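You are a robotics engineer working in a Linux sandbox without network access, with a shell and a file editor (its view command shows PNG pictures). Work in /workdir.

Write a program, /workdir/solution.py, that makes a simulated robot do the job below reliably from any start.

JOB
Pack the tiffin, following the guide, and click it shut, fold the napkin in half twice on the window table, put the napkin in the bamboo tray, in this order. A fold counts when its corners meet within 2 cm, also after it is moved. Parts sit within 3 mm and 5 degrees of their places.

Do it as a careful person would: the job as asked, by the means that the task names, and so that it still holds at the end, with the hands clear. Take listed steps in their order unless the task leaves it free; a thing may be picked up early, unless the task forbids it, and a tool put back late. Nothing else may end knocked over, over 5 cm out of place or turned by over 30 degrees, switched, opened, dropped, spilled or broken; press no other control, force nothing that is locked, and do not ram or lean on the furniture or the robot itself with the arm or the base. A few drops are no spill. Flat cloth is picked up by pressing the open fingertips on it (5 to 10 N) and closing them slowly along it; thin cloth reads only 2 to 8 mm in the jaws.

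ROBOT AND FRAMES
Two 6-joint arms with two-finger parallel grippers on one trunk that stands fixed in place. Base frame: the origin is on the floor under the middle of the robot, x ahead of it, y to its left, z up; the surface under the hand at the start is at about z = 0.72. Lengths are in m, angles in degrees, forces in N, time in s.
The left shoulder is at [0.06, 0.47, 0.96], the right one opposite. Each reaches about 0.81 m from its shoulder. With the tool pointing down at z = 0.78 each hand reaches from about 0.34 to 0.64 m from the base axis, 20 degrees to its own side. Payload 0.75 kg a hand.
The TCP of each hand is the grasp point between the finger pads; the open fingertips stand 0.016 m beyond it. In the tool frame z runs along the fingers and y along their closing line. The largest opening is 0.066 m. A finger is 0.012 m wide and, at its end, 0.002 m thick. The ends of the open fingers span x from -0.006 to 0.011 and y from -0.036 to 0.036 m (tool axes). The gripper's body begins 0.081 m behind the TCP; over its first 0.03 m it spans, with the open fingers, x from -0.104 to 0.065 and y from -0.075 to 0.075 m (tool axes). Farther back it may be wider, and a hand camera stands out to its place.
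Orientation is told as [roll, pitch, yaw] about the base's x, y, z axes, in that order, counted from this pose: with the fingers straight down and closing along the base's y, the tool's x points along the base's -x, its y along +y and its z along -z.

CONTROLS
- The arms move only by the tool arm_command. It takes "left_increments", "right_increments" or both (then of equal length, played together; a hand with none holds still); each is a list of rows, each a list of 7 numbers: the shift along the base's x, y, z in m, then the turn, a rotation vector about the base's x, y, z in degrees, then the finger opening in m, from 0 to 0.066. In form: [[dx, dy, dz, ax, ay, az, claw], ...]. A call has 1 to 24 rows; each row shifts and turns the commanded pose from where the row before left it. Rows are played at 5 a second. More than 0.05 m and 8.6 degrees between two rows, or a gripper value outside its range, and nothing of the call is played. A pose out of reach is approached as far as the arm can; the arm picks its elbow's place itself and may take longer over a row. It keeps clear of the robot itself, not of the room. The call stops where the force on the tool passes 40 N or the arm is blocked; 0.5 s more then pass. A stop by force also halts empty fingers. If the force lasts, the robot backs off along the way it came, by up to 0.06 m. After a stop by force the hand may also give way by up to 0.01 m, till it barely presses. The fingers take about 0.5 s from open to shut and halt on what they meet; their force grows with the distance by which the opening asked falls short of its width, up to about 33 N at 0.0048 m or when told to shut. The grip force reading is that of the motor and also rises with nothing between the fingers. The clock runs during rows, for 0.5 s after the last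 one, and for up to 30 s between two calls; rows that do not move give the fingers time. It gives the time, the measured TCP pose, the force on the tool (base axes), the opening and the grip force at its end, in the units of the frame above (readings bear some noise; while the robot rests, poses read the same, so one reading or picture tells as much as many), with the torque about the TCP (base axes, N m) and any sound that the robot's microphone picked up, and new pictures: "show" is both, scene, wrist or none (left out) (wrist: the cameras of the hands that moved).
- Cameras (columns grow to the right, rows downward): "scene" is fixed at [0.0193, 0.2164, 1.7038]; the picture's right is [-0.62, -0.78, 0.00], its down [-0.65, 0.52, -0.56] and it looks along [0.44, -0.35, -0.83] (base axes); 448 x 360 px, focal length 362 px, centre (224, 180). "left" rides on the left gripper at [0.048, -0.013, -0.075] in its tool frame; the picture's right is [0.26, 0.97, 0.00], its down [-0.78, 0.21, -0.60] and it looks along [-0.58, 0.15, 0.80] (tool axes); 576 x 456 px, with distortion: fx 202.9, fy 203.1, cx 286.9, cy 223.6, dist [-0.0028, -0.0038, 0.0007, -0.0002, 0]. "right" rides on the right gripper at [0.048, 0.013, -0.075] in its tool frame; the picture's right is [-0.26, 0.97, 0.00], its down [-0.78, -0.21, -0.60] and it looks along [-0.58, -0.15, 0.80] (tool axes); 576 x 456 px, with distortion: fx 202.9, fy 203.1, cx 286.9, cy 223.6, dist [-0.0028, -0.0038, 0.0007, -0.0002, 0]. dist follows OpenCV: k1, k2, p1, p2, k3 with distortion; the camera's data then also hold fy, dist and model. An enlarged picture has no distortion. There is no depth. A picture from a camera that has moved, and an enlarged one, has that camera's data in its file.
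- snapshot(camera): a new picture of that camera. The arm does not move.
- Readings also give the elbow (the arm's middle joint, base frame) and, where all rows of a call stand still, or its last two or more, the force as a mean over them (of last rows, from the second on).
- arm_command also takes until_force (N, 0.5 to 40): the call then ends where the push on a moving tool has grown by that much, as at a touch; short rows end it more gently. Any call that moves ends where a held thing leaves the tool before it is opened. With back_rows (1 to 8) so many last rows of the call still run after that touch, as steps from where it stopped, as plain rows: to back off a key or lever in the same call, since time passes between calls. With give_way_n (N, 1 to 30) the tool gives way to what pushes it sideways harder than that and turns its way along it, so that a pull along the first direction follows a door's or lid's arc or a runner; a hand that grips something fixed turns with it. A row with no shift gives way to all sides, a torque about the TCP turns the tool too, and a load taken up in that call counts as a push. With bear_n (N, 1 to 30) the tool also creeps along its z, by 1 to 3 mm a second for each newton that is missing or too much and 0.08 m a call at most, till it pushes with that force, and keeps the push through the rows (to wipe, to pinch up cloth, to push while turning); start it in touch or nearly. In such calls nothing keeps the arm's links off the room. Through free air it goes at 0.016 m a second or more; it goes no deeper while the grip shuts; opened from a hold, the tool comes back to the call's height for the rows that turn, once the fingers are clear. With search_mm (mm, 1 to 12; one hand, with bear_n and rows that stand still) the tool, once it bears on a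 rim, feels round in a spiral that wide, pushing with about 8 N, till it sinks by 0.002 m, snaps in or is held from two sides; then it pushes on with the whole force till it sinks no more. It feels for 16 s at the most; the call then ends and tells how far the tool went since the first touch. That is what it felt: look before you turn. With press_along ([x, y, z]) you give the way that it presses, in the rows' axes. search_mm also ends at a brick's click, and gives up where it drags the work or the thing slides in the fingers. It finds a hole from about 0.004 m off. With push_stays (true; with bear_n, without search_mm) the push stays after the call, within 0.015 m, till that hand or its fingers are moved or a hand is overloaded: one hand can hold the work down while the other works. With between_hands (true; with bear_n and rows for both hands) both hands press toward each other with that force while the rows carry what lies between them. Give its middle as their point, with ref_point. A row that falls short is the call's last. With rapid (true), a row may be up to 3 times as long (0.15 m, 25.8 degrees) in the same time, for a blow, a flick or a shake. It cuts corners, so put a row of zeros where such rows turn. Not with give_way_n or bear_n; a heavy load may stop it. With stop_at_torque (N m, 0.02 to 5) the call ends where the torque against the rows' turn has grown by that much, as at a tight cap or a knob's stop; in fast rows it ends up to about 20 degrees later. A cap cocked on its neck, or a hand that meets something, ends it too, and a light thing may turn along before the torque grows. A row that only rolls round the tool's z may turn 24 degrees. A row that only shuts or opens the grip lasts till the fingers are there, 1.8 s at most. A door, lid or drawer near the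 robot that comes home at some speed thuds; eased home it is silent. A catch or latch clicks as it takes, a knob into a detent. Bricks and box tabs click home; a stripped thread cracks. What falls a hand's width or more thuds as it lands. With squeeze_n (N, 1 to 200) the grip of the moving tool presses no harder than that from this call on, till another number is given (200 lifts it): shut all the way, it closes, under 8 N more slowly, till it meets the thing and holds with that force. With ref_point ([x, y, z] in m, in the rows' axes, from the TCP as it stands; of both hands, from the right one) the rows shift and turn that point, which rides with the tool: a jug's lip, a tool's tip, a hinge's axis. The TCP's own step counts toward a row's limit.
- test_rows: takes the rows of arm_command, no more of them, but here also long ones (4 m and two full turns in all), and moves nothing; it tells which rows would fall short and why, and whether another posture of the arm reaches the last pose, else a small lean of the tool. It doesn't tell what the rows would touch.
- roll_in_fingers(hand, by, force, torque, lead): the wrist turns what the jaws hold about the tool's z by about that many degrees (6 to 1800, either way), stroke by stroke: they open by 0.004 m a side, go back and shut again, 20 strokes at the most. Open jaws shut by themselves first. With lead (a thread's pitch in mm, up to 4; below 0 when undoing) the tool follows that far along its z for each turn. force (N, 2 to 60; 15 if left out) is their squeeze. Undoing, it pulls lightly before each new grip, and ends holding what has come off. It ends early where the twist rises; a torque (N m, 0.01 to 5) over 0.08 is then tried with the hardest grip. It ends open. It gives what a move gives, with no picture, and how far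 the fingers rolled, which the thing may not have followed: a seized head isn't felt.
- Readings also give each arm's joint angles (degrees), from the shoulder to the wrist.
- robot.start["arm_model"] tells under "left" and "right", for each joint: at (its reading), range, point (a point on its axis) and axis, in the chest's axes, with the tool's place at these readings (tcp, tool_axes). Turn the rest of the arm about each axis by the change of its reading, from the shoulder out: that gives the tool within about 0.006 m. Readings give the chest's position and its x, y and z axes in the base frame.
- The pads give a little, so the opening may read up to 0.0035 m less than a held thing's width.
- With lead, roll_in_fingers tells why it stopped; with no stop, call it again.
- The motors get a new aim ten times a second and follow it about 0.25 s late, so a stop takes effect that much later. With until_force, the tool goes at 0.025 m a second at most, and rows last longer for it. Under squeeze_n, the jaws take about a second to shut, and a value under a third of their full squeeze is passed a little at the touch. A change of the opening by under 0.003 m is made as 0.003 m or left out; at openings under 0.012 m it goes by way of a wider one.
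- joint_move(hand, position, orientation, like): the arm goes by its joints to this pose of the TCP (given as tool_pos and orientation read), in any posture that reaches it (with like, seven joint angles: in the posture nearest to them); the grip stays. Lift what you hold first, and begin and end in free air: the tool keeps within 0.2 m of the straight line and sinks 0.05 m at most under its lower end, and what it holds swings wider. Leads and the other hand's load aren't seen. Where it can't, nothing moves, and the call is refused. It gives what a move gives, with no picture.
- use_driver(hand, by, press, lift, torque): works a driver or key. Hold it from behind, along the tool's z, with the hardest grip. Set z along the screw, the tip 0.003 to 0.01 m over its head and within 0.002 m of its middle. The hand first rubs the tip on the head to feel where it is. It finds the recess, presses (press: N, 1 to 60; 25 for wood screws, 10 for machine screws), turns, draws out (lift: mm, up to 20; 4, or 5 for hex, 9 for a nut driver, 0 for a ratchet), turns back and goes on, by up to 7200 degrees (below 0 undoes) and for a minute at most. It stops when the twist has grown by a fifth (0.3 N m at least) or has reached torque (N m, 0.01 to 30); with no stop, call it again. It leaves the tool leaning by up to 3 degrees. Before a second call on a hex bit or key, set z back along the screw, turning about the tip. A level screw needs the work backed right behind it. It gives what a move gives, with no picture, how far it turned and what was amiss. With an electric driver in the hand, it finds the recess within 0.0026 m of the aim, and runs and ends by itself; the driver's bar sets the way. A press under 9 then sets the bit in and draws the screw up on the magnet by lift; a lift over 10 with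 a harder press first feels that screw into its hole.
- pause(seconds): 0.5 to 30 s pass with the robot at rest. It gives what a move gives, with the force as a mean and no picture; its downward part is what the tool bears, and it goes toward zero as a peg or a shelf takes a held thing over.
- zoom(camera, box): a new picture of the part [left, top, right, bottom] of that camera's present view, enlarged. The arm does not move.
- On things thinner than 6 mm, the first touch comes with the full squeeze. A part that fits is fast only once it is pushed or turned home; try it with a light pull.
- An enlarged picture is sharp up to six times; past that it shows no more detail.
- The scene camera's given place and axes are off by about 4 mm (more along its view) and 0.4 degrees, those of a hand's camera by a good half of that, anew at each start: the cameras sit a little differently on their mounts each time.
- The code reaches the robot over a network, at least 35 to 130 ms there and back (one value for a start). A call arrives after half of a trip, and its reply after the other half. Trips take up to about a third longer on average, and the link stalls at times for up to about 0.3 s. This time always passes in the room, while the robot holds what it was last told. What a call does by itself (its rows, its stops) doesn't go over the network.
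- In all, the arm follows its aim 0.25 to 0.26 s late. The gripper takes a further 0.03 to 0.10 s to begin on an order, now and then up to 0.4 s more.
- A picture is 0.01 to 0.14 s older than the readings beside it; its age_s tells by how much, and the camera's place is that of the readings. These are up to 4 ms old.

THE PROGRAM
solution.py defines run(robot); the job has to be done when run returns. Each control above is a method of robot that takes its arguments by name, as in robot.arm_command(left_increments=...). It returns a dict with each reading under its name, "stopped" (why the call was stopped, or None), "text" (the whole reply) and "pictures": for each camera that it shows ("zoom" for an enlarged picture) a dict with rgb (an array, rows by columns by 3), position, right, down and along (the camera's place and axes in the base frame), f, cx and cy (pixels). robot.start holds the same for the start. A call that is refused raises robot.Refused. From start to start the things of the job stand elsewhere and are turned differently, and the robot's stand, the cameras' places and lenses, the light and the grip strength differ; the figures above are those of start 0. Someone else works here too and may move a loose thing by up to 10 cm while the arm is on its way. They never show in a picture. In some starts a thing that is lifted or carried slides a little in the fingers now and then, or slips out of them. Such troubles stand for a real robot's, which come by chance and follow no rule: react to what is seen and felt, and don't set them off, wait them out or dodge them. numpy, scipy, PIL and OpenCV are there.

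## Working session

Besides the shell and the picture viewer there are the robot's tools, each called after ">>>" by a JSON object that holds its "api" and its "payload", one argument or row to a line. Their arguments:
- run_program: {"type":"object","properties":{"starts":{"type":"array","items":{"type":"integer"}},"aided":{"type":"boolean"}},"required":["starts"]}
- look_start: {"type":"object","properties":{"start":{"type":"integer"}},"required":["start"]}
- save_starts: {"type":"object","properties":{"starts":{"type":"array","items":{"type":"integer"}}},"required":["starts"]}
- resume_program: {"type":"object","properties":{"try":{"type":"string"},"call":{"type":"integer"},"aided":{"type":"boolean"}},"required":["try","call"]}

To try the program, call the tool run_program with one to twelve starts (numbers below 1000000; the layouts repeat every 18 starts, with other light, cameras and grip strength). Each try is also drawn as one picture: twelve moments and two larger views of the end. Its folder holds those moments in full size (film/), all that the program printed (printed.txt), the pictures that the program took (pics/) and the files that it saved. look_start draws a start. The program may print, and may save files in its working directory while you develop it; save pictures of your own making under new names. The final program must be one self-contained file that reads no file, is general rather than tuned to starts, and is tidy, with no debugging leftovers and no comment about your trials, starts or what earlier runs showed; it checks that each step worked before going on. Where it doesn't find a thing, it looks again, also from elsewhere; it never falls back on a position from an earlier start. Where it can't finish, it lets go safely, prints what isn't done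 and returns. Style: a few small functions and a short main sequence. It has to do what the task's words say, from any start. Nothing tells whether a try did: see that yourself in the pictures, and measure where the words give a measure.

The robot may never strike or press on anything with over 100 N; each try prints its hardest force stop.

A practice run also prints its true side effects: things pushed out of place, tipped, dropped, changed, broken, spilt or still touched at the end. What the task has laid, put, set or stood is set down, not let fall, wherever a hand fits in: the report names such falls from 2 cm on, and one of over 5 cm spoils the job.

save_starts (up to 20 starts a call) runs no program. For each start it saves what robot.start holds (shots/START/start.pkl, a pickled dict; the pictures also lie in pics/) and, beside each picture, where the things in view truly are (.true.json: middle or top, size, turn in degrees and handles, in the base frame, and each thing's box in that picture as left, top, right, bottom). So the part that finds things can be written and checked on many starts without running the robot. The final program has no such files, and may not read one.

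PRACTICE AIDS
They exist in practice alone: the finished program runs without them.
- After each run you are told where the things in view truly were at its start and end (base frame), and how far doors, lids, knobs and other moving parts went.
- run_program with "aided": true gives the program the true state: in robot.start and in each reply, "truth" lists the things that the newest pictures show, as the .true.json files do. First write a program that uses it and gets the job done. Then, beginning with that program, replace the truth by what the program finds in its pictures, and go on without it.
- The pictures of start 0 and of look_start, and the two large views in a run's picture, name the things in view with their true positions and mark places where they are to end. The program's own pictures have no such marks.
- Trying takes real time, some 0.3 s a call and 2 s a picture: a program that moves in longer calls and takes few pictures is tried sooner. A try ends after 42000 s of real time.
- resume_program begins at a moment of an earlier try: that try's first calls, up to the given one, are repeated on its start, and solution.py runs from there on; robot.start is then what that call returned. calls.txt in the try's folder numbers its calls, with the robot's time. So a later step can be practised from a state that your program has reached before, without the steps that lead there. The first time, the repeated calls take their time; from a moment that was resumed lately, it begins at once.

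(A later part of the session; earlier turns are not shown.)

```bash
cd /workdir && python3 -c "
import cv2,numpy as np
ims=[cv2.imread(f'runs/106_start{s}/m.png') for s in (1,18,23,28)]
print([i.shape for i in ims])
cv2.imwrite('v/a.png',np.vstack([i[:224] for i in ims]))
"
```

```text
[(448, 1400, 3), (448, 1400, 3), (448, 1400, 3), (448, 1400, 3)]
```

```bash
cd /workdir && python3 -c "
import cv2,numpy as np
ims=[cv2.imread(f'runs/106_start{s}/m.png') for s in (1,18,23,28)]
cv2.imwrite('v/a.png',np.vstack([np.hstack([i[:224,:1120],i[224:,:280]]) for i in ims]))
"
```

```text
(no output)
```

View /workdir/v/a.png

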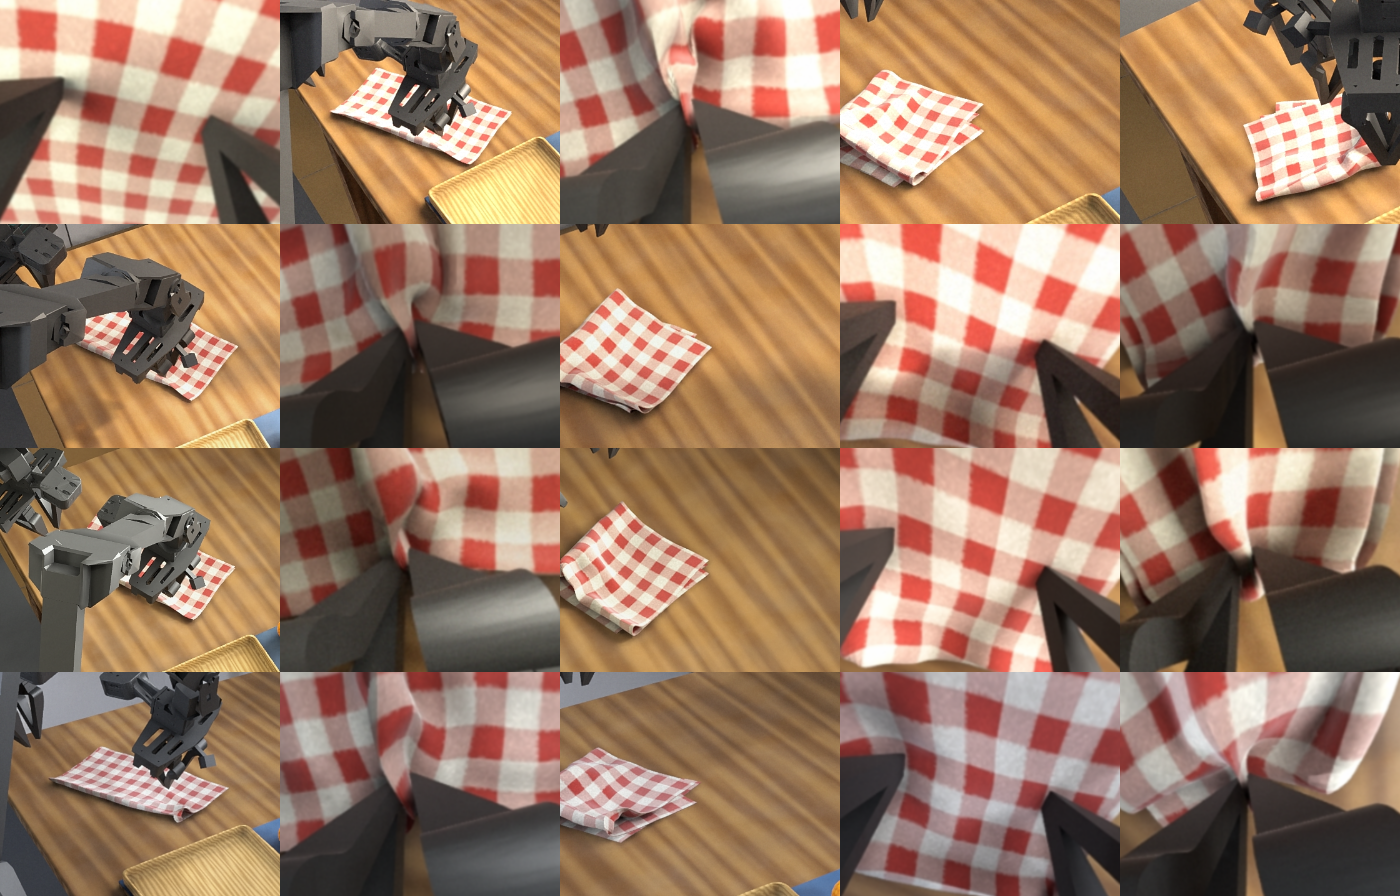

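```bash
cd /workdir && cp src/70_napkin.py old/70_napkin_F.py
cat > t49.py <<'E'
CASES={19:(P(.386,.033,TABLE_Z),-149),28:(P(.390,.036,TABLE_Z),-148),18:(P(.383,.031,TABLE_Z),-149)}
VAR=eval(open('/workdir/var.txt').read())
S,W0,OUT,LIFT,SPLAY,SL,WS,DEPTH,ENTRY,STOP=19,.034,.004,.06,.4,.85,.03,.02,.055,9
def run(robot):
    k=int(open('/workdir/k.txt').read()); DRY or open('/workdir/k.txt','w').write(str(k+1)); V=VAR[int(os.environ.get('K',k))%len(VAR)]; print(V,end=' '); globals().update(V)
    d=Dev(robot,'/workdir/data/s89_%d.pkl'%S); L,R=d.L,d.R; napkin_hooks(d); d.stage=2; hook(d)
    if DRY: R.move(*R.reaching(P(.38,0,.94),hand_pose(1.5))); L.move(P(.33,.3,.96),hand_pose(.5))
    an=D(CASES[S][1]); box=Box(CASES[S][0],np.array([.13,.26]),an,turn(an*UP).T[:2]); v,u=box.axes; way=an+np.pi/2
    C0=box.middle-.13*u-.065*v; m=lambda x:str((np.array(x)*1e3).round().astype(int).tolist()).replace(' ',''); ims=[]
    def cs():
        if DRY: return np.array([C0,C0+.26*u,C0+.26*u,C0])
        return np.array([mine(d,c) for c in corners(d)])
    def see(tag,cams='ls'):
        loc=lambda p:m((p-C0)@np.array([u,v,UP]).T)
        if DRY: return print(tag,*['%s %s q%s'%(A.side[0],m(A.tip),np.degrees(A.q).round().astype(int)) for A in (L,R)])
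        for c in cams:
            im=d.scene(at(L.tip+R.tip,1.5)/2,.13)['pictures']['zoom']['rgb'] if c=='s' else d.look(L if c=='l' else R,tag).rgb[40:380,75:500]
            im=cv2.resize(im[...,::-1].clip(0,255).astype(np.uint8),(320,256)); cv2.putText(im,tag+' '+c,(3,14),0,.5,(255,0,0),2); ims.append(im)
        cv2.imwrite('m.png',np.vstack([np.hstack((ims+[ims[0]*0]*4)[4*i:4*i+4]) for i in range((len(ims)+3)//4)]))
        print(tag,'c',loc(cs()),'L',loc(L.tip),'%.1f'%(L.width*1e3),'R',loc(R.tip),'%.1f'%(R.width*1e3))
    try:
        R.opening=W0; pos,rot=R.reaching(C0+.028*u+(.13+OUT-W0/2)*v,hand_pose(way+np.pi),way+np.pi)
        R.move(*R.reaching(pos+rot@TIP+.1*UP,rot)); press_on({R:(pos,rot)}); see('press','r')
        play({R:[[*-.002*v,0,0,0,w] for w in np.arange(W0-.004,.0105,-.004)]+[[0]*7]*3},**PRESS); R.opening=0; see('shut','r')
        lift_off([R],.01); top=R.tip-.012*v+(LIFT-.01)*UP; rot=leaning(.35,an+np.pi)@rot; settle({R:tip_pose(top,rot)},.003)
        a=way-SPLAY; lrot=hand_pose(a+np.pi/2,SL,a); low=-WS/2*lrot[:,1]*np.sign(lrot[2,1]); L.opening=WS
        lp=lambda c,du,dv,z:tip_pose(at(c+du*u+dv*v,TABLE_Z+z)-low,lrot)
        L.move(*lp(C0,-.05,0,.1)); L.move(*lp(C0,-.04,.02,.03),within=.003); see('lifted','lrs')
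        if STOP<1: return
        c=cs()[[0,3]].mean(0); L.move(*lp(c,-.02,ENTRY,.004),step=.012,within=.0015); see('entry','l')
        L.move(*lp(c,DEPTH+.008,ENTRY,.003),step=.008,within=.0015); see('in','lr')
        L.move(*lp(c,DEPTH,.022,.004),step=.006,within=.0015); see('slid','lr')
        L.grip(0.0,4); see('clamp','lrs')
        if STOP<2: return
    finally: d.save()
E
echo "[dict()]" > var.txt; echo 0 > k.txt; cat t_common.py t_naph.py t49.py > t.py; ./build.sh t.py; DRY=1 python3 dry.py 1 /workdir/data/s89_19.pkl 2>&1 | tail -20
```

```text
{} press l [326,298,944] q[ 33  -4 114  -2  69  63] r [286,86,726] q[ 63  61  52  17  59 -66]
shut l [326,298,944] q[ 33  -4 114  -2  69  63] r [294,93,734] q[ 62  63  48  16  62 -66]
lifted l [338,192,761] q[ 25  30 134 106  41 -67] r [306,101,796] q[ 66  47  69   4  40 -60]
entry l [319,157,735] q[ 33  36 132 119  41 -74] r [306,101,796] q[ 66  47  69   4  40 -60]
in l [343,116,734] q[ 37  38 123 116  37 -66] r [306,101,796] q[ 66  47  69   4  40 -60]
slid l [368,140,735] q[ 31  39 121 108  38 -63] r [306,101,796] q[ 66  47  69   4  40 -60]
clamp l [368,140,735] q[ 31  39 121 108  38 -63] r [306,101,796] q[ 66  47  69   4  40 -60]
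dry ok 35.4 17
```

>>> {"api": "resume_program", "payload": {
  "try": "089_start19",
  "call": 87,
  "aided": true
}}

```text
start 19: the program ran to its end; ended at 198 s after 40 calls; force stops 0; side effects: tf napkin is still touched; picture: runs/107_start19/film.png
truly, at the start (base frame, m): yellow rice tin middle [0.578, -0.411, 0.752], turned -90.0 degrees; roti roll middle [0.342, -0.412, 0.739], turned 0.0 degrees; roti roll middle [0.402, -0.412, 0.739], turned 0.0 degrees; roti roll middle [0.455, -0.423, 0.739], turned 15.0 degrees; laddoo sweet middle [0.549, -0.202, 0.747], turned -90.0 degrees; laddoo sweet middle [0.549, -0.277, 0.747], turned -90.0 degrees; laddoo sweet middle [0.625, -0.17, 0.747], turned -158.0 degrees; laddoo sweet middle [0.641, -0.254, 0.747], turned -134.0 degrees; red tiffin tin middle [0.383, -0.549, 0.752], turned -90.0 degrees; green tiffin tin middle [0.469, -0.675, 0.755], turned -90.0 degrees; tiffin lid middle [0.568, -0.562, 0.744], turned -90.0 degrees; napkin middle [0.452, 0.172, 0.72], its own corners [[0.339, 0.326, 0.721], [0.299, 0.069, 0.721], [0.558, 0.025, 0.721], [0.598, 0.282, 0.722]], 100% lying open; window table top [0.655, -0.4, 0.72], turned -90.0 degrees; tray top [0.415, -0.239, 0.733], turned -90.0 degrees; bamboo tray middle [0.415, -0.239, 0.739], turned -90.0 degrees; blue board middle [0.483, -0.437, 0.724], turned -90.0 degrees
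truly, at the end (base frame, m): yellow rice tin middle [0.578, -0.411, 0.752], turned -90.0 degrees; roti roll middle [0.342, -0.412, 0.739], turned 0.0 degrees; roti roll middle [0.402, -0.412, 0.739], turned 0.0 degrees; roti roll middle [0.455, -0.423, 0.739], turned 15.0 degrees; laddoo sweet middle [0.549, -0.202, 0.747], turned -90.0 degrees; laddoo sweet middle [0.549, -0.277, 0.747], turned -90.0 degrees; laddoo sweet middle [0.625, -0.17, 0.747], turned -158.0 degrees; laddoo sweet middle [0.641, -0.254, 0.747], turned -134.0 degrees; red tiffin tin middle [0.383, -0.549, 0.752], turned -90.0 degrees; green tiffin tin middle [0.469, -0.675, 0.755], turned -90.0 degrees; tiffin lid middle [0.568, -0.562, 0.744], turned -90.0 degrees; napkin middle [0.368, 0.041, 0.739], its own corners [[0.363, 0.168, 0.735], [0.473, -0.04, 0.721], [0.474, -0.028, 0.722], [0.356, 0.135, 0.723]], 41% lying open; window table top [0.655, -0.4, 0.72], turned -90.0 degrees; tray top [0.415, -0.239, 0.733], turned -90.0 degrees; bamboo tray middle [0.415, -0.239, 0.739], turned -90.0 degrees
{} press c [[-1,0,2],[259,13,1],[258,6,1],[-2,3,4]] L [-121,-22,240] 20.1 R [28,118,3] 34.0
shut c [[-8,6,1],[252,19,1],[246,13,2],[-12,25,5]] L [-121,-22,240] 20.1 R [26,112,3] 1.7
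lifted c [[-19,19,2],[242,27,1],[232,20,2],[6,41,2]] L [-30,23,41] 30.0 R [30,101,62] 1.7
entry c [[-20,22,2],[241,27,1],[231,21,2],[6,44,1]] L [-17,89,16] 30.0 R [30,101,62] 1.7
in c [[-2,49,1],[240,27,1],[229,21,2],[20,65,2]] L [30,89,13] 29.8 R [30,101,62] 1.7
slid c [[6,9,2],[239,28,1],[229,21,2],[22,39,2]] L [24,56,16] 30.0 R [30,101,62] 1.7
clamp c [[4,17,15],[239,28,1],[229,21,2],[29,40,3]] L [25,56,18] 1.5 R [30,101,62] 1.7
```

View /workdir/runs/107_start19/m.png

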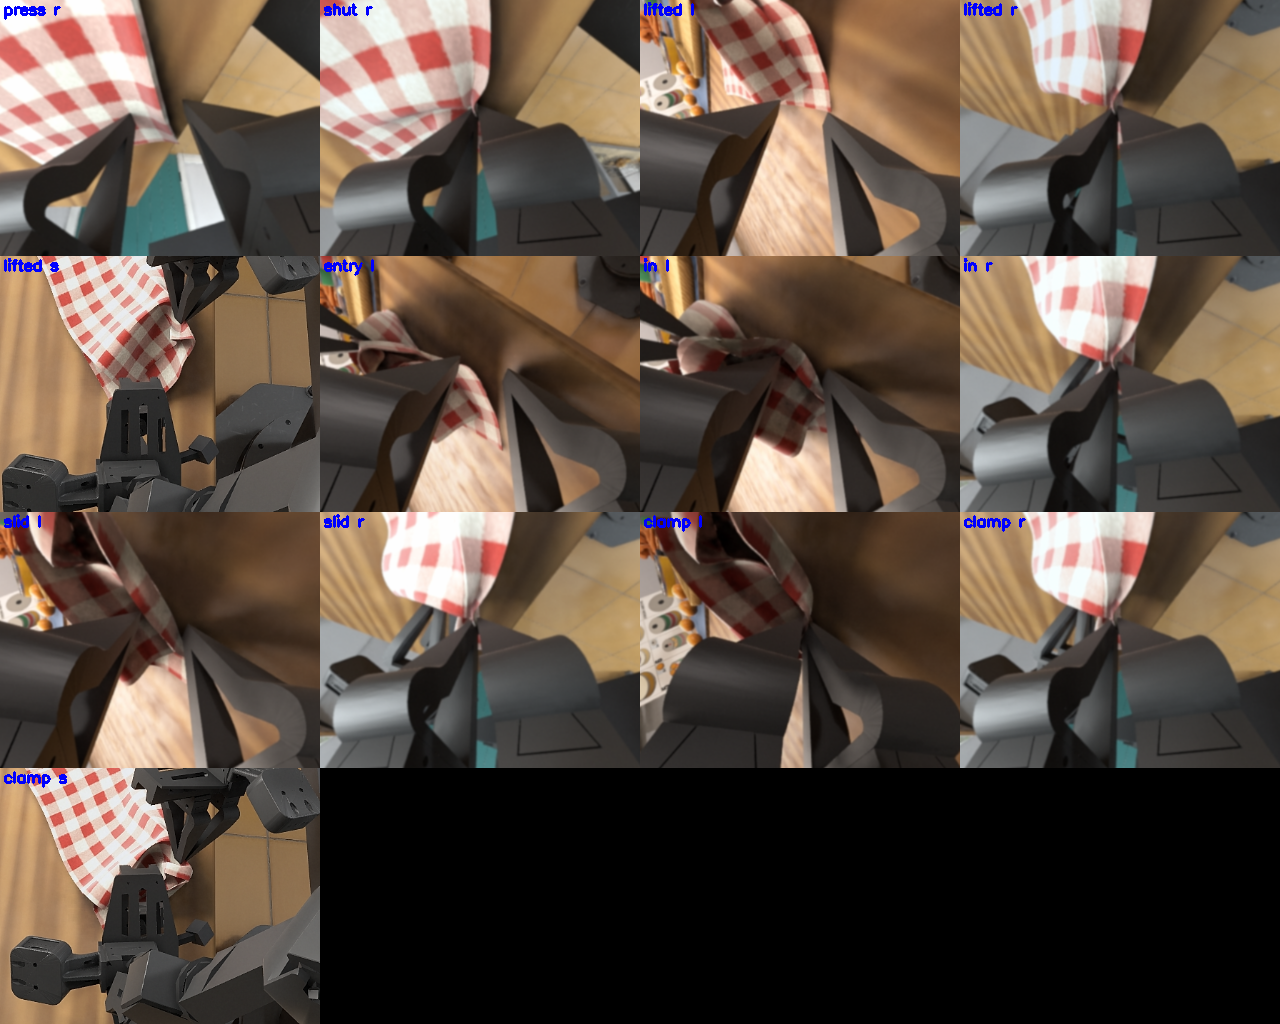

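```bash
cd /workdir
python3 - <<'E'
s=open('/workdir/src/70_napkin.py').read()
s=s.replace("np.array([0.355, 0.01, TABLE_Z]), np.radians(-150)","np.array([0.372, -0.005, TABLE_Z]), np.radians(-160)")
open('/workdir/src/70_napkin.py','w').write(s)
E
cat > t_c.py <<'E'
W0,NECK,RAISE,INSET,REL,TOP=.062,.018,.005,.08125,'free',.2
PATH=((-.02,.18),(-.09,.155),(-.125,.12),(-.15,.07))
def second_fold(L,R,box,red):
    d=DEV; v,u=box.axes; back=box.angle+np.pi; ahead=box.angle-np.pi/2; O=box.middle
    m=lambda x:str((np.array(x)*1e3).round().astype(int).tolist()).replace(' ',''); ims=[]; B=np.array([-u,v,UP]); loc=lambda p:m((p-O)@B.T)
    def cs():
        if DRY: return np.array([O-.065*v-.05*u]*4)
        return np.array([mine(d,c) for c in corners(d)])
    def see(tag,cams='l',pr=True):
        if DRY: return print(tag,*['%s %s q%s'%(A.side[0],m(A.tip),np.degrees(A.q).round().astype(int)) for A in (L,R)])
        for c in cams:
            im=d.scene(at(cs().mean(0)+.05*v+.03*u,.75),.14)['pictures']['zoom']['rgb'] if c=='s' else d.look(L if c in 'lx' else R,tag).rgb[20:360,75:500]
            if c=='x': continue
            im=cv2.resize(im[...,::-1].clip(0,255).astype(np.uint8),(280,224)); cv2.putText(im,tag+' '+c,(3,14),0,.5,(255,0,0),2); ims.append(im)
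        ims and cv2.imwrite('c.png',np.vstack([np.hstack((ims+[ims[0]*0]*5)[5*i:5*i+5]) for i in range((len(ims)+4)//5)]))
        c=cs(); pr and print(tag,'held',loc(c[0]),m((c[3]-c[0])@B.T),'free',loc(c[1]),m((c[2]-c[1])@B.T),'L',loc(L.tip),'w %.1f %.1f'%(L.width*1e3,R.width*1e3),'MAX',round(1e3*max(np.linalg.norm(a-b) for a in c for b in c)) if tag[:3]=='end' else '')
    L.opening=R.opening=W0; line=O-INSET*u; print()
    poses=hover({R:tip_pose(line+.046*v,hand_pose(box.angle,.24,back)),L:tip_pose(line-.046*v,hand_pose(back,.33,box.angle))},box,red*u)
    poses={A:(p+(.084-INSET)*u,r) for A,(p,r) in poses.items()}
    press_on(poses); see('press','x'); hem=(cs()[3]-L.tip)@B.T
    stroke({A:np.arange(W0-.004,NECK-.001,-.004) for A in poses}); see('gather','x')
    if RAISE: lift_off(poses,RAISE); play({A:[[0]*6+[w] for w in (.01,0,0)] for A in poses}); L.opening=R.opening=0
    else: stroke({A:[0,0,0] for A in poses})
    see('shut','l')
    start=at((L.tip+R.tip)/2,TABLE_Z); holds={A:(at(A.tip-start+.002*unit(at(A.tip-start,0)),0),r) for A,(_,r) in poses.items()}
    go=lambda pts,step=.02,base=start:carry(holds,ahead,[(base-s*u+z*UP,0,0) for s,z in pts],step)
    settle(go([(0,.03)]),.003); see('up','x'); base=P(.40,.10,TABLE_Z)
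    go([(-.02,.1)]); go([(0,TOP)]*3,base=base); see('hang','l')
    settle(go(PATH,.012,base),.004); see('brush','l')
    for z,short in ((.04,.03),(.012,0)):
        goal=cs()[[1,2]].mean(0)-hem@B+(W0/2-.004+short)*(REL!='press')*u+short*(REL=='press')*u-holds[L][0]
        settle(go([(0,z)],.008,at(goal,TABLE_Z)),.002); see('over','l' if not short else 'x')
    if REL=='free':
        settle(go([(0,.006)],.008,at(goal,TABLE_Z)),.002)
        play({A:[[0]*6+[w] for w in np.linspace(.006,.05,8)] for A in poses}); L.opening=R.opening=.05
    else:
        play({A:[[0]*6+[w] for w in (*[0]*5,*np.linspace(.006,W0,12))] for A in poses},**dict(PRESS,bear_n=3)); L.opening=R.opening=W0
    see('open','l'); lift_off(poses,.016); sweep({A:[A.reaching(A.tip+.1*UP,A.rot)] for A in poses}); see('end','lr'); park(L); see('end2','s')
E
cat > t51.py <<'E'
VAR=eval(open('/workdir/var.txt').read())
def run(robot):
    k=int(open('/workdir/k.txt').read() or 0); DRY or open('/workdir/k.txt','w').write(str(k+1)); V=VAR[int(os.environ.get('K',k))%len(VAR)]; print(V,end=' '); globals().update(V)
    global DEV
    DEV=d=Dev(robot); L,R=d.L,d.R; hook(d)
    try:
        L.move(P(.3,.3,.95)); d.calib(); b=d.board.copy(); calibL(d); napkin_steps(d,V.get('steps',(1,2)))
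    except Trouble as e:
        print("TROUBLE",e)
        if DRY: print(np.degrees(R.q),R.pos,np.degrees(L.q),L.pos); raise
    finally: d.save()
E
echo "[dict(),dict(REL='press')]" > var.txt; echo 0 > k.txt; cat t_common.py t_naph.py t_c.py t51.py > t.py; ./build.sh t.py; DRY=1 V=1 python3 dry.py 1 2>&1 | tail -20
```

```text
{} calib 553 0.13
calibL 786 0.06
ph [0, 0] shut l [396,174,732] q[ 36  34 104  16  35 -66] z[-0.   -0.21 -0.98] r [395,-36,730] q[ 50  50  74  10  47 -47] z[-0.    0.21 -0.98]
hang l [509,159,866] q[ 36  30  83  -7  50 -31] z[ 0.3  -0.11 -0.95] r [582,-42,866] q[ 39  54  44   4  55 -76] z[ 0.33  0.34 -0.88]
down l [335,96,735] q[ 55  34 105 -12  27  -5] z[ 0.21 -0.15 -0.97] r [408,-106,735] q[ 44  41  93  13  34 -78] z[ 0.07  0.25 -0.97]

press l [437,109,729] q[36 58 57 16 76 51] r [353,65,727] q[  65   62   50  -11   58 -130]
gather l [437,109,729] q[36 58 57 16 76 51] r [353,65,727] q[  65   62   50  -11   58 -130]
shut l [437,109,736] q[36 58 56 16 77 51] r [354,66,734] q[  65   62   49  -11   60 -130]
up l [439,109,752] q[35 56 58 16 78 52] r [352,66,753] q[  65   59   52  -11   60 -130]
hang l [444,122,922] q[ 34  44  46  15 100  57] r [356,78,921] q[  63   47   42   -3   74 -136]
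brush l [495,-19,792] q[36 63 42 39 62 36] r [408,-63,792] q[  53   39   84  -10   46 -141]
over l [457,55,762] q[37 63 42 20 80 53] r [370,11,762] q[  61   49   70  -12   51 -133]
over l [447,84,733] q[37 64 45 16 82 55] r [360,39,734] q[  63   56   61  -12   53 -130]
open l [447,84,727] q[37 62 49 17 77 52] r [360,39,728] q[  63   57   61  -12   52 -130]
end l [448,82,857] q[37 53 43 17 93 57] r [360,40,857] q[  63   46   57  -10   68 -134]
end2 l [333,298,961] q[ 30  -6 113   0  72  61] r [360,40,857] q[  63   46   57  -10   68 -134]
dry ok 154.8000000000001 68
```

>>> {"api": "run_program", "payload": {
  "starts": [19,28,18,23],
  "aided": true
}}

```text
start 19: the program ran to its end; ended at 266 s after 170 calls; force stops 0; side effects: none; picture: runs/108_start19/film.png
truly, at the start (base frame, m): yellow rice tin middle [0.578, -0.411, 0.752], turned -90.0 degrees; roti roll middle [0.342, -0.412, 0.739], turned 0.0 degrees; roti roll middle [0.402, -0.412, 0.739], turned 0.0 degrees; roti roll middle [0.455, -0.423, 0.739], turned 15.0 degrees; laddoo sweet middle [0.549, -0.202, 0.747], turned -90.0 degrees; laddoo sweet middle [0.549, -0.277, 0.747], turned -90.0 degrees; laddoo sweet middle [0.625, -0.17, 0.747], turned -158.0 degrees; laddoo sweet middle [0.641, -0.254, 0.747], turned -134.0 degrees; red tiffin tin middle [0.383, -0.549, 0.752], turned -90.0 degrees; green tiffin tin middle [0.469, -0.675, 0.755], turned -90.0 degrees; tiffin lid middle [0.568, -0.562, 0.744], turned -90.0 degrees; napkin middle [0.452, 0.172, 0.72], its own corners [[0.339, 0.326, 0.721], [0.299, 0.069, 0.721], [0.558, 0.025, 0.721], [0.598, 0.282, 0.722]], 100% lying open; window table top [0.655, -0.4, 0.72], turned -90.0 degrees; tray top [0.415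, -0.239, 0.733], turned -90.0 degrees; bamboo tray middle [0.415, -0.239, 0.739], turned -90.0 degrees; blue board middle [0.483, -0.437, 0.724], turned -90.0 degrees
truly, at the end (base frame, m): yellow rice tin middle [0.578, -0.411, 0.752], turned -90.0 degrees; roti roll middle [0.342, -0.412, 0.739], turned 0.0 degrees; roti roll middle [0.402, -0.412, 0.739], turned 0.0 degrees; roti roll middle [0.455, -0.423, 0.739], turned 15.0 degrees; laddoo sweet middle [0.549, -0.202, 0.747], turned -90.0 degrees; laddoo sweet middle [0.549, -0.277, 0.747], turned -90.0 degrees; laddoo sweet middle [0.625, -0.17, 0.747], turned -158.0 degrees; laddoo sweet middle [0.641, -0.254, 0.747], turned -134.0 degrees; red tiffin tin middle [0.383, -0.549, 0.752], turned -90.0 degrees; green tiffin tin middle [0.469, -0.675, 0.755], turned -90.0 degrees; tiffin lid middle [0.568, -0.562, 0.744], turned -90.0 degrees; napkin middle [0.41, -0.016, 0.727], its own corners [[0.435, -0.023, 0.73], [0.416, 0.09, 0.724], [0.487, 0.073, 0.721], [0.456, 0.011, 0.722]], 36% lying open; window table top [0.655, -0.4, 0.72], turned -90.0 degrees; tray top [0.415, -0.239, 0.733], turned -90.0 degrees; bamboo tray middle [0.415, -0.239, 0.739], turned -90.0 degrees; blue board middle [0.483, -0.437, 0.724], turned -90.0 degrees
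{} calib 287 0.23
calibL 513 0.12
box [452,171] [260,255] -9 ph [-2, 13] box [443,90] [257,259] -14 l-3r-1 l-1 w 3.4 2.1 w 2.1 1.9 hang [[-2],[6]] left [[3,-7],[15,-10]] MAX1 17 t=157
box [418,7] [136,270] -160 
press held [140,-46,2] [-9,-14,-1] free [-120,-59,1] [-7,-3,0] L [82,-45,3] w 61.9 61.9 MAX 
gather held [134,-39,1] [-27,-22,0] free [-105,-49,1] [-1,-11,1] L [81,-46,3] w 18.1 18.4 MAX 
shut held [130,-36,1] [-27,-23,0] free [-100,-48,1] [-1,-10,1] L [82,-47,6] w 2.3 2.7 MAX 
up held [125,-32,2] [-28,-25,6] free [-96,-51,1] [-1,-11,1] L [82,-47,28] w 2.3 2.5 MAX 
hang held [104,-42,129] [2,-36,45] free [93,-27,4] [-1,-42,10] L [92,-67,197] w 2.3 2.5 MAX 
brush held [-31,-12,2] [-25,-63,42] free [75,-18,3] [-34,-72,-2] L [-56,-64,71] w 2.3 2.5 MAX 
over held [-32,0,6] [-14,-48,6] free [72,-25,3] [-48,-63,-2] L [-48,-38,39] w 2.3 2.5 MAX 
over held [-33,0,2] [10,-41,4] free [69,-32,4] [-47,-58,-3] L [-28,-42,11] w 2.3 2.5 MAX 
open held [-38,-7,11] [25,-31,-9] free [76,-29,4] [-42,-59,-3] L [-32,-48,18] w 48.8 49.8 MAX 
end held [-36,-5,10] [25,-31,-8] free [77,-26,4] [-40,-61,-3] L [-41,-55,157] w 49.8 49.8 MAX 115
end2 held [-36,-5,10] [25,-31,-8] free [77,-26,4] [-40,-61,-3] L [301,-17,250] w 49.8 49.8 MAX 115

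start 28: the program ran to its end; ended at 217 s after 127 calls; force stops 0; side effects: none; picture: runs/108_start28/film.png
truly, at the start (base frame, m): yellow rice tin middle [0.535, -0.452, 0.752], turned -88.0 degrees; roti roll middle [0.299, -0.459, 0.739], turned 2.0 degrees; roti roll middle [0.359, -0.457, 0.739], turned 2.0 degrees; roti roll middle [0.406, -0.439, 0.739], turned 9.0 degrees; laddoo sweet middle [0.5, -0.243, 0.747], turned -88.0 degrees; laddoo sweet middle [0.512, -0.302, 0.747], turned 120.0 degrees; laddoo sweet middle [0.584, -0.214, 0.747], turned -130.0 degrees; laddoo sweet middle [0.574, -0.297, 0.747], turned 79.0 degrees; red tiffin tin middle [0.343, -0.595, 0.752], turned -88.0 degrees; green tiffin tin middle [0.432, -0.718, 0.755], turned -88.0 degrees; tiffin lid middle [0.529, -0.603, 0.744], turned -88.0 degrees; napkin middle [0.437, 0.136, 0.72], its own corners [[0.295, 0.264, 0.721], [0.307, 0.004, 0.721], [0.57, 0.013, 0.721], [0.558, 0.272, 0.722]], 100% lying open; tray top [0.367, -0.284, 0.733], turned -88.0 degrees; blue board middle [0.44, -0.48, 0.724], turned -88.0 degrees; bamboo tray middle [0.367, -0.284, 0.739], turned -88.0 degrees
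truly, at the end (base frame, m): yellow rice tin middle [0.535, -0.452, 0.752], turned -88.0 degrees; roti roll middle [0.299, -0.459, 0.739], turned 2.0 degrees; roti roll middle [0.359, -0.457, 0.739], turned 2.0 degrees; roti roll middle [0.406, -0.439, 0.739], turned 9.0 degrees; laddoo sweet middle [0.5, -0.243, 0.747], turned -88.0 degrees; laddoo sweet middle [0.512, -0.302, 0.747], turned 120.0 degrees; laddoo sweet middle [0.584, -0.214, 0.747], turned -130.0 degrees; laddoo sweet middle [0.574, -0.297, 0.747], turned 79.0 degrees; red tiffin tin middle [0.343, -0.595, 0.752], turned -88.0 degrees; green tiffin tin middle [0.432, -0.718, 0.755], turned -88.0 degrees; tiffin lid middle [0.529, -0.603, 0.744], turned -88.0 degrees; napkin middle [0.446, 0.0, 0.727], its own corners [[0.479, 0.053, 0.723], [0.464, 0.09, 0.722], [0.469, 0.087, 0.721], [0.464, 0.06, 0.727]], 25% lying open; window table top [0.605, -0.45, 0.72], turned -90.0 degrees; tray top [0.367, -0.284, 0.733], turned -88.0 degrees; bamboo tray middle [0.367, -0.284, 0.739], turned -88.0 degrees; blue board middle [0.44, -0.48, 0.724], turned -88.0 degrees
{'REL': 'press'} calib 275 0.29
calibL 505 0.18
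box [442,132] [260,260] 1 ph [-2, -13] l-2r-1 w 3.5 2.5 w 2.1 1.7 hang [[-3],[-3]] left [[3,-1],[2,-2]] MAX1 3 t=120
box [417,10] [131,261] -160 
press held [124,-69,2] [-1,4,1] free [-135,-60,1] [-1,-3,1] L [82,-43,4] w 61.6 61.6 MAX 
gather held [99,-69,5] [0,2,0] free [-112,-57,1] [0,-3,1] L [82,-43,4] w 17.0 16.6 MAX 
shut held [108,-61,4] [-8,-1,-1] free [-105,-57,1] [0,-2,1] L [82,-40,9] w 3.2 2.3 MAX 
up held [109,-61,6] [-11,-2,4] free [-99,-67,1] [0,-2,1] L [82,-42,29] w 3.1 2.3 MAX 
hang held [110,-85,172] [-13,0,5] free [75,-75,14] [-6,-3,1] L [84,-64,198] w 3.1 2.3 MAX 
brush held [-55,-80,29] [-7,1,10] free [22,-97,2] [-5,-1,-1] L [-62,-60,70] w 3.0 2.3 MAX 
over held [-44,-94,3] [-10,1,7] free [27,-97,2] [-4,-2,-1] L [-53,-74,40] w 3.0 2.3 MAX 
over held [-3,-88,2] [2,-4,14] free [34,-96,2] [-5,-1,-1] L [-15,-74,11] w 3.1 2.3 MAX 
open held [1,-83,3] [11,11,5] free [40,-85,2] [-4,-3,-1] L [-25,-85,21] w 61.0 61.3 MAX 
end held [6,-81,3] [12,11,4] free [45,-80,2] [-5,-4,-1] L [-26,-87,137] w 62.4 61.5 MAX 40
end2 held [6,-81,3] [12,11,4] free [45,-80,2] [-5,-4,-1] L [301,-24,253] w 62.4 61.5 MAX 40

start 18: the program ran to its end; ended at 227 s after 153 calls; force stops 0; side effects: none; picture: runs/108_start18/film.png
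truly, at the start (base frame, m): yellow rice tin middle [0.53, -0.465, 0.752], turned -90.0 degrees; roti roll middle [0.294, -0.465, 0.739], turned 0.0 degrees; roti roll middle [0.437, -0.562, 0.739], turned -176.0 degrees; roti roll middle [0.414, -0.465, 0.739], turned 0.0 degrees; laddoo sweet middle [0.501, -0.255, 0.747], turned -90.0 degrees; laddoo sweet middle [0.496, -0.31, 0.747], turned 172.0 degrees; laddoo sweet middle [0.563, -0.206, 0.747], turned -82.0 degrees; laddoo sweet middle [0.587, -0.339, 0.747], turned 156.0 degrees; red tiffin tin middle [0.335, -0.602, 0.752], turned -90.0 degrees; green tiffin tin middle [0.42, -0.728, 0.755], turned -90.0 degrees; tiffin lid middle [0.52, -0.615, 0.744], turned -90.0 degrees; napkin middle [0.421, 0.065, 0.72], its own corners [[0.334, 0.235, 0.721], [0.253, -0.012, 0.721], [0.502, -0.097, 0.721], [0.582, 0.15, 0.722]], 100% lying open; tray top [0.367, -0.292, 0.733], turned -90.0 degrees; bamboo tray middle [0.367, -0.292, 0.739], turned -90.0 degrees; blue board middle [0.435, -0.49, 0.724], turned -90.0 degrees
truly, at the end (base frame, m): yellow rice tin middle [0.53, -0.465, 0.752], turned -90.0 degrees; roti roll middle [0.294, -0.465, 0.739], turned 0.0 degrees; roti roll middle [0.437, -0.562, 0.739], turned -176.0 degrees; roti roll middle [0.414, -0.465, 0.739], turned 0.0 degrees; laddoo sweet middle [0.501, -0.255, 0.747], turned -90.0 degrees; laddoo sweet middle [0.496, -0.31, 0.747], turned 172.0 degrees; laddoo sweet middle [0.563, -0.206, 0.747], turned -82.0 degrees; laddoo sweet middle [0.587, -0.339, 0.747], turned 156.0 degrees; red tiffin tin middle [0.335, -0.602, 0.752], turned -90.0 degrees; green tiffin tin middle [0.42, -0.728, 0.755], turned -90.0 degrees; tiffin lid middle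 [0.52, -0.615, 0.744], turned -90.0 degrees; napkin middle [0.446, -0.001, 0.726], its own corners [[0.508, 0.02, 0.722], [0.463, 0.098, 0.721], [0.474, 0.095, 0.721], [0.482, 0.018, 0.722]], 29% lying open; window table top [0.605, -0.45, 0.72], turned -90.0 degrees; tray top [0.367, -0.292, 0.733], turned -90.0 degrees; bamboo tray middle [0.367, -0.292, 0.739], turned -90.0 degrees; blue board middle [0.435, -0.49, 0.724], turned -90.0 degrees
{} calib 274 0.26
calibL 448 0.08
box [425,65] [255,259] -18 ph [0, -12] l-4r+0 l-1 w 1.7 2.0 w 1.7 1.7 hang [[0],[-11]] left [[7,3],[-9,2]] MAX1 9 t=126
box [415,11] [129,260] -160 
press held [125,-69,2] [2,9,0] free [-134,-51,1] [3,-5,0] L [82,-46,4] w 62.4 61.7 MAX 
gather held [102,-69,4] [2,10,-1] free [-110,-56,1] [3,-4,0] L [82,-47,3] w 16.2 16.5 MAX 
shut held [105,-67,1] [0,8,1] free [-95,-68,1] [-3,-2,1] L [82,-47,8] w 3.0 2.6 MAX 
up held [95,-68,2] [-2,8,2] free [-91,-69,1] [-3,-2,1] L [83,-47,29] w 3.0 2.6 MAX 
hang held [97,-89,170] [1,9,5] free [85,-60,10] [-3,-13,7] L [89,-67,199] w 3.0 2.6 MAX 
brush held [-60,-83,40] [1,7,2] free [44,-78,1] [-8,-9,0] L [-58,-62,70] w 3.0 2.6 MAX 
over held [-69,-87,8] [4,8,2] free [46,-77,1] [-9,-10,0] L [-63,-66,39] w 3.0 2.6 MAX 
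over held [-40,-85,2] [-2,20,-1] free [49,-81,1] [-10,-9,0] L [-31,-66,12] w 3.0 2.6 MAX 
open held [-41,-83,2] [4,25,0] free [52,-72,1] [-8,-10,0] L [-38,-66,20] w 48.8 49.5 MAX 
end held [-28,-90,2] [7,25,0] free [61,-75,1] [-7,-9,0] L [-43,-71,155] w 49.8 49.5 MAX 90
end2 held [-28,-90,2] [7,25,0] free [61,-75,1] [-7,-9,0] L [296,-14,251] w 49.8 49.5 MAX 90

start 23: the program ran to its end; ended at 216 s after 138 calls; force stops 0; side effects: none; picture: runs/108_start23/film.png
truly, at the start (base frame, m): yellow rice tin middle [0.549, -0.444, 0.752], turned -105.0 degrees; roti roll middle [0.294, -0.465, 0.739], turned 0.0 degrees; roti roll middle [0.353, -0.445, 0.739], turned -95.0 degrees; roti roll middle [0.414, -0.465, 0.739], turned 0.0 degrees; laddoo sweet middle [0.514, -0.217, 0.747], turned 164.0 degrees; laddoo sweet middle [0.501, -0.33, 0.747], turned -90.0 degrees; laddoo sweet middle [0.569, -0.255, 0.747], turned -90.0 degrees; laddoo sweet middle [0.599, -0.312, 0.747], turned -76.0 degrees; red tiffin tin middle [0.335, -0.602, 0.752], turned -90.0 degrees; green tiffin tin middle [0.42, -0.728, 0.755], turned -90.0 degrees; tiffin lid middle [0.52, -0.615, 0.744], turned -90.0 degrees; napkin middle [0.371, 0.098, 0.72], its own corners [[0.254, 0.249, 0.721], [0.221, -0.009, 0.721], [0.481, -0.046, 0.721], [0.514, 0.212, 0.722]], 100% lying open; window table top [0.605, -0.45, 0.72], turned -90.0 degrees; tray top [0.367, -0.292, 0.733], turned -90.0 degrees; bamboo tray middle [0.367, -0.292, 0.739], turned -90.0 degrees; blue board middle [0.435, -0.49, 0.724], turned -90.0 degrees
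truly, at the end (base frame, m): yellow rice tin middle [0.549, -0.444, 0.752], turned -105.0 degrees; roti roll middle [0.294, -0.465, 0.739], turned 0.0 degrees; roti roll middle [0.353, -0.445, 0.739], turned -95.0 degrees; roti roll middle [0.414, -0.465, 0.739], turned 0.0 degrees; laddoo sweet middle [0.514, -0.217, 0.747], turned 164.0 degrees; laddoo sweet middle [0.501, -0.33, 0.747], turned -90.0 degrees; laddoo sweet middle [0.569, -0.255, 0.747], turned -90.0 degrees; laddoo sweet middle [0.599, -0.312, 0.747], turned -76.0 degrees; red tiffin tin middle [0.335, -0.602, 0.752], turned -90.0 degrees; green tiffin tin middle [0.42, -0.728, 0.755], turned -90.0 degrees; tiffin lid middle [0.52, -0.615, 0.744], turned -90.0 degrees; napkin middle [0.412, 0.0, 0.725], its own corners [[0.466, 0.009, 0.722], [0.428, 0.079, 0.721], [0.462, 0.075, 0.721], [0.444, 0.071, 0.722]], 27% lying open; window table top [0.605, -0.45, 0.72], turned -90.0 degrees; tray top [0.367, -0.292, 0.733], turned -90.0 degrees; bamboo tray middle [0.367, -0.292, 0.739], turned -90.0 degrees; blue board middle [0.435, -0.49, 0.724], turned -90.0 degrees
{'REL': 'press'} calib 241 0.26
calibL 426 0.1
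box [378,103] [257,256] -7 ph [-1, -11] l-3r-1 l+1 w 3.6 2.0 w 1.6 2.0 hang [[1],[-6]] left [[7,-1],[0,0]] MAX1 7 t=127
box [417,11] [131,259] -160 
press held [127,-58,0] [-1,6,5] free [-131,-48,1] [1,-7,0] L [83,-42,3] w 61.6 62.0 MAX 
gather held [102,-59,0] [1,5,4] free [-110,-46,1] [2,-7,0] L [84,-42,3] w 16.8 17.6 MAX 
shut held [102,-56,1] [3,4,0] free [-106,-42,1] [5,-9,1] L [83,-42,7] w 3.2 2.4 MAX 
up held [87,-55,4] [13,4,8] free [-104,-42,1] [11,-18,0] L [84,-42,29] w 3.2 2.4 MAX 
hang held [91,-76,175] [12,3,7] free [80,-45,2] [-5,-30,17] L [88,-63,201] w 3.2 2.4 MAX 
brush held [-70,-73,46] [11,3,0] free [60,-36,1] [-23,-35,0] L [-60,-60,71] w 2.8 2.4 MAX 
over held [-29,-53,12] [14,2,3] free [56,-38,1] [-26,-33,0] L [-23,-41,39] w 2.8 2.4 MAX 
over held [-20,-56,2] [39,4,0] free [57,-41,1] [-27,-32,0] L [1,-44,14] w 2.8 2.4 MAX 
open held [-22,-50,2] [62,-4,0] free [57,-40,1] [-16,-32,0] L [-5,-52,13] w 60.8 61.6 MAX 
end held [-22,-50,2] [66,-1,0] free [57,-39,1] [-16,-31,0] L [-10,-54,147] w 61.6 62.4 MAX 80
end2 held [-22,-50,2] [66,-1,0] free [57,-39,1] [-16,-31,0] L [296,-18,250] w 61.6 62.4 MAX 80
```

```bash
cd /workdir; for r in 079 080 081 082 086 087; do echo "== $r"; tail -n 12 runs/${r}_*/printed.txt | cut -c1-400; done; cat t34.py | cut -c1-260
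```

```text
== 079
(4, 0.056, 0.03) pr [-2,2] pl [-1,3] upl [-2,5] pl [1,4] 
span [4,-1,1,4] r [-2,32] R [4,-3,2,5] hump [36,2,19,35] clamp [45,1,27,44] w 0.0019 0.0081 l [1,63] Rz [20,-5] up [22,15,44,36] 
way -59 hang [[6,36,7]] down [[50,12,-31],[22,146,-20]] MAX 179 [5, 0]
way 121 hang [[8,31,8]] down [[-21,43,-2],[-61,-98,21]] MAX 161 [0, 0]
way -59 hang [[-5,45,-5]] down [[37,12,-45],[24,137,-1]] MAX 169 [5, 0]the left arm cannot reach [0.461 0.017 0.823]
== 080
(4, 1) [1] p [0,-7] R [-3,5,8,3] [15,5,8,16] back [-2,7,11,5] [26,12,14,27] edge [12] at [10,7] 
press [-2,5,9,6] [26,14,18,26] hump [0,10,15,19] [26,10,12,14] clamp [-1,11,24,32] [25,9,2,4] w 0.0022 0.0044 up [-6,12,39,38] [41,9,-6,1] 
way -59 hang [[13,52,14]] down [[37,19,2],[18,130,-8]] MAX 158 [5, 0]
way 121 hang [[18,48,18]] down [[-26,61,-2],[-28,-155,-11]] MAX 186 [0, 0]left [[-29,60,-4],[-28,-156,-11]] MAX 187 
== 081
(4, 2) [5,-3] [-3,-2] [-1] p [-1,-6] hump [7,7,6,6] [-3,-1,0,-2] rise [[1,3],[-2,4]] 
up [1,6,6,1] [4,-1,-1,5]  [1,6,6,1] [4,-1,-1,5]  [1,6,6,1] [4,-1,-1,5] clamp [13,17,17,12] [-13,-11,-10,-10] w 0.0 0.0022 up [20,24,25,19] [-18,-13,-13,-16] 
way -59 hang [[-2,2,-1]] down [[44,32,34],[-24,1,9]] MAX 79 [2, 0]
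way 121 hang [[2,4,8]] down [[-26,18,-15],[12,-1,-13]] MAX 45 [1, 0]left [[-27,19,-16],[12,-1,-14]] MAX 48 
== 082
(4, 0) hov [[-1,1]] hov [[-3,1]] r+6l-2 r-2 ruck [6,7,7,7] rise [5,8,8,4] left [14,13,15,12] w 4.1 w 1.9 right [14,12,14,12] w 3.3 1.9 w 3.3 1.9 hang [[-1,2,-2]] down [[13,4,5],[-5,3,5]] left [[14,5,5],[-5,3,5]] MAX2 19 t=204
== 086
(4, 0, 0.05) hov [[-2,1]] hov [[-3,1]] r+1l-4 l-0 ruck [7,5,6,7] rise [5,8,8,5] left [14,13,17,13] w 4.1 right [13,10,12,13] w 2.2 4.1 w 2.2 1.9 hang [[-13,-9,12,10],[-3,-1,2,1],[2,-2,-3,2]] down [[-11,-1,7,5],[3,-12,5,4]] left [[-10,-1,6,5],[3,-11,4,5]] MAX2 17 t=188
== 087
(4, 0, 0.05) hov [[-2,0]] hov [[-3,1]] r+1l-4 l-2 ruck [7,6,6,7] rise [4,8,8,4] left [15,11,15,13] w 4.1 right [12,10,12,11] w 3.3 4.1 w 3.0 3.3 hang [[-7,-5,-1,14],[0,-7,0,7],[2,-3,-4,4]] down [[-7,-2,5,4],[2,-8,-1,6]] left [[-7,-2,6,3],[2,-8,0,6]] MAX2 15 t=197
CASES={4:(P(.387,.030,TABLE_Z),-149),3:(P(.385,.037,TABLE_Z),-149),12:(P(.388,.038,TABLE_Z),-148)}
VAR=[(4,1),(4,2)]
def run(robot):
    k=int(open('/workdir/k.txt').read()); DRY or open('/workdir/k.txt','w').write(str(k+1)); S,E=VAR[k%len(VAR)]; print(VAR[k%len(VAR)],end=' '); RL,LL=.4,.27
    d=Dev(robot,'/workdir/data/s67_%d.pkl'%S); L,R=d.L,d.R; m=lambda v:str((np.array(v)*1e3).round().astype(int).tolist()).replace(' ',''); globals().update(DEBUG=lambda t,*a:print(m(list(a[0].values())),end=' ') if t=='pressed' else None)
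    if DRY: globals().update(stripes=lambda *a:0); Cloth.recentre=lambda s,b:b.middle; R.move(*R.reaching(P(.38,0,.94),hand_pose(1.5))); L.move(P(.33,.3,.96),hand_pose(.5))
    an=D(CASES[S][1]); box=Box(CASES[S][0],np.array([.13,.26]),an,turn(an*UP).T[:2]); (inward,across),back=box.axes,box.angle+np.pi; red=across; ims=[]; c0=None
    def meas(tag,way,k):
        if DRY: return print(tag,np.degrees([L.q,R.q]).round().astype(int).tolist())
        v=d.look(L); ims.append(cv2.resize(v.rgb[110:290,200:400,::-1].clip(0,255).astype(np.uint8),None,fx=1.3,fy=1.3))
        c=corners(d); B=np.array([heading(way),heading(way+np.pi/2),UP])
        if k: print(tag,m((np.array([[-.5,.5,.5,-.5],[-.5,-.5,.5,.5],[.5,-.5,.5,-.5]])@c@B.T)[:,k].T),end=' '); ims.pop()
        elif c0 is not None: print(tag,m((c-c0)@across*[1,-1,-1,1]),m((c-c0)@inward),end=' ')
        else: print('p',m([(c[3]-c[0])@inward,(c[2]-c[1])@inward]),end=' ')
        if len(k)==2: print('MAX',round(1e3*max(np.linalg.norm(u-q) for u in c for q in c)),end=' ')
        return c
    R.opening=L.opening=.04 if E==1 else .046
    poses={R:R.reaching(box.middle+.03*inward,hand_pose(box.angle,RL,back),back),L:L.reaching(box.middle-(.056 if E==1 else .045)*inward,hand_pose(back,LL,box.angle),back+np.pi/2+np.pi)}
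    poses=hover(poses,box,red); rot=poses[L][1]
    if E==1:
        settle({L:(poses[L][0]+.035*UP,rot)},.004); press_astride({R:poses[R]},red); c0=meas('',0,[])
        pinch_layer([R]); lift_off([R],.004); meas('R',0,[])
        settle({R:(R.pos+.013*inward,R.rot)},.002); meas('back',0,[])
        view=look(L); tip=poses[L][0]+rot@TIP; edge=(Cloth([view],tip,.05).recentre(box)-.065*inward)@inward; print('edge',m([edge+.009-tip@inward]),end=' ')
        pos=poses[L][0]+inward*(edge+.009-tip@inward)+red*((R.tip-tip)@red+.004)
        press_on({L:(pos,rot)}); print('at',m([L.tip@inward-edge,(L.tip-R.tip)@red]),end=' '); meas('\npress',0,[])
        stroke([L],np.linspace(.04,.02,6)[1:]); meas('hump',0,[]); stroke([L],[.016,.012,0,0,0])
    else:
        press_astride(poses,red); c0=meas('',0,[])
        stroke(poses,np.linspace(.046,.033,4)[1:]); meas('hump',0,[]); z={A:A.tip for A in poses}
        lift_off(poses,.004); print('rise',m([[(A.tip-z[A])@red,(A.tip-z[A])[2]] for A in poses]),end=' '); meas('\nup',0,[])
        for ws in ((.028,.022),(.017,.013)):
            for A in poses: A.opening=ws[-1]
            play({A:[[0]*6+[w] for w in ws] for A in poses}); meas('',0,[])
        for A in poses: A.opening=0
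        play({A:[[0]*7]*2 for A in poses})
    meas('clamp',0,[]); print('w',R.width,L.width,end=' ')
    half=at(L.tip-R.tip,0)*.5; ahead=box.angle+np.pi/2; start=at((L.tip+R.tip)/2,TABLE_Z)
    H={L:(half,poses[L][1]),R:(-half,poses[R][1])}; lift_off([L],.004)
    settle(carry(H,ahead,[(start+.03*UP,0)]),.003); cur=start; meas('up',0,[])
    steep=((-.14,.145),(-.12,.105),(-.1,.082),(-.04,.028),(0,.012)); E1,E2=P(.395,.005,TABLE_Z),P(.395,.08,TABLE_Z)
    try:
      for way,end,path in ((ahead,E1,steep),(ahead+np.pi,E2,steep)):
        print('\nway',round(np.degrees(way)),end=' '); begin=end+path[0][0]*heading(way)
        carry(H,ahead,[(cur+(begin-cur)*k+path[0][1]*UP,0) for k in (0,.5,1,1,1,1)]); meas('hang',way,[2])
        settle(carry(H,ahead,[(end+w*heading(way)+z*UP,0) for w,z in path[1:]],.012),.004); meas('down',way,[0,1]); print([round(np.degrees(np.arcsin(A.rot[:,2]@heading(way)))) for A in (L,R)],end=''); cur=end
      let_go([L,R],way); meas('left',way,[0,1])
    except Trouble as e: print(e)
    if not DRY: cv2.imwrite('m.png',np.hstack(ims))
    d.save()
```

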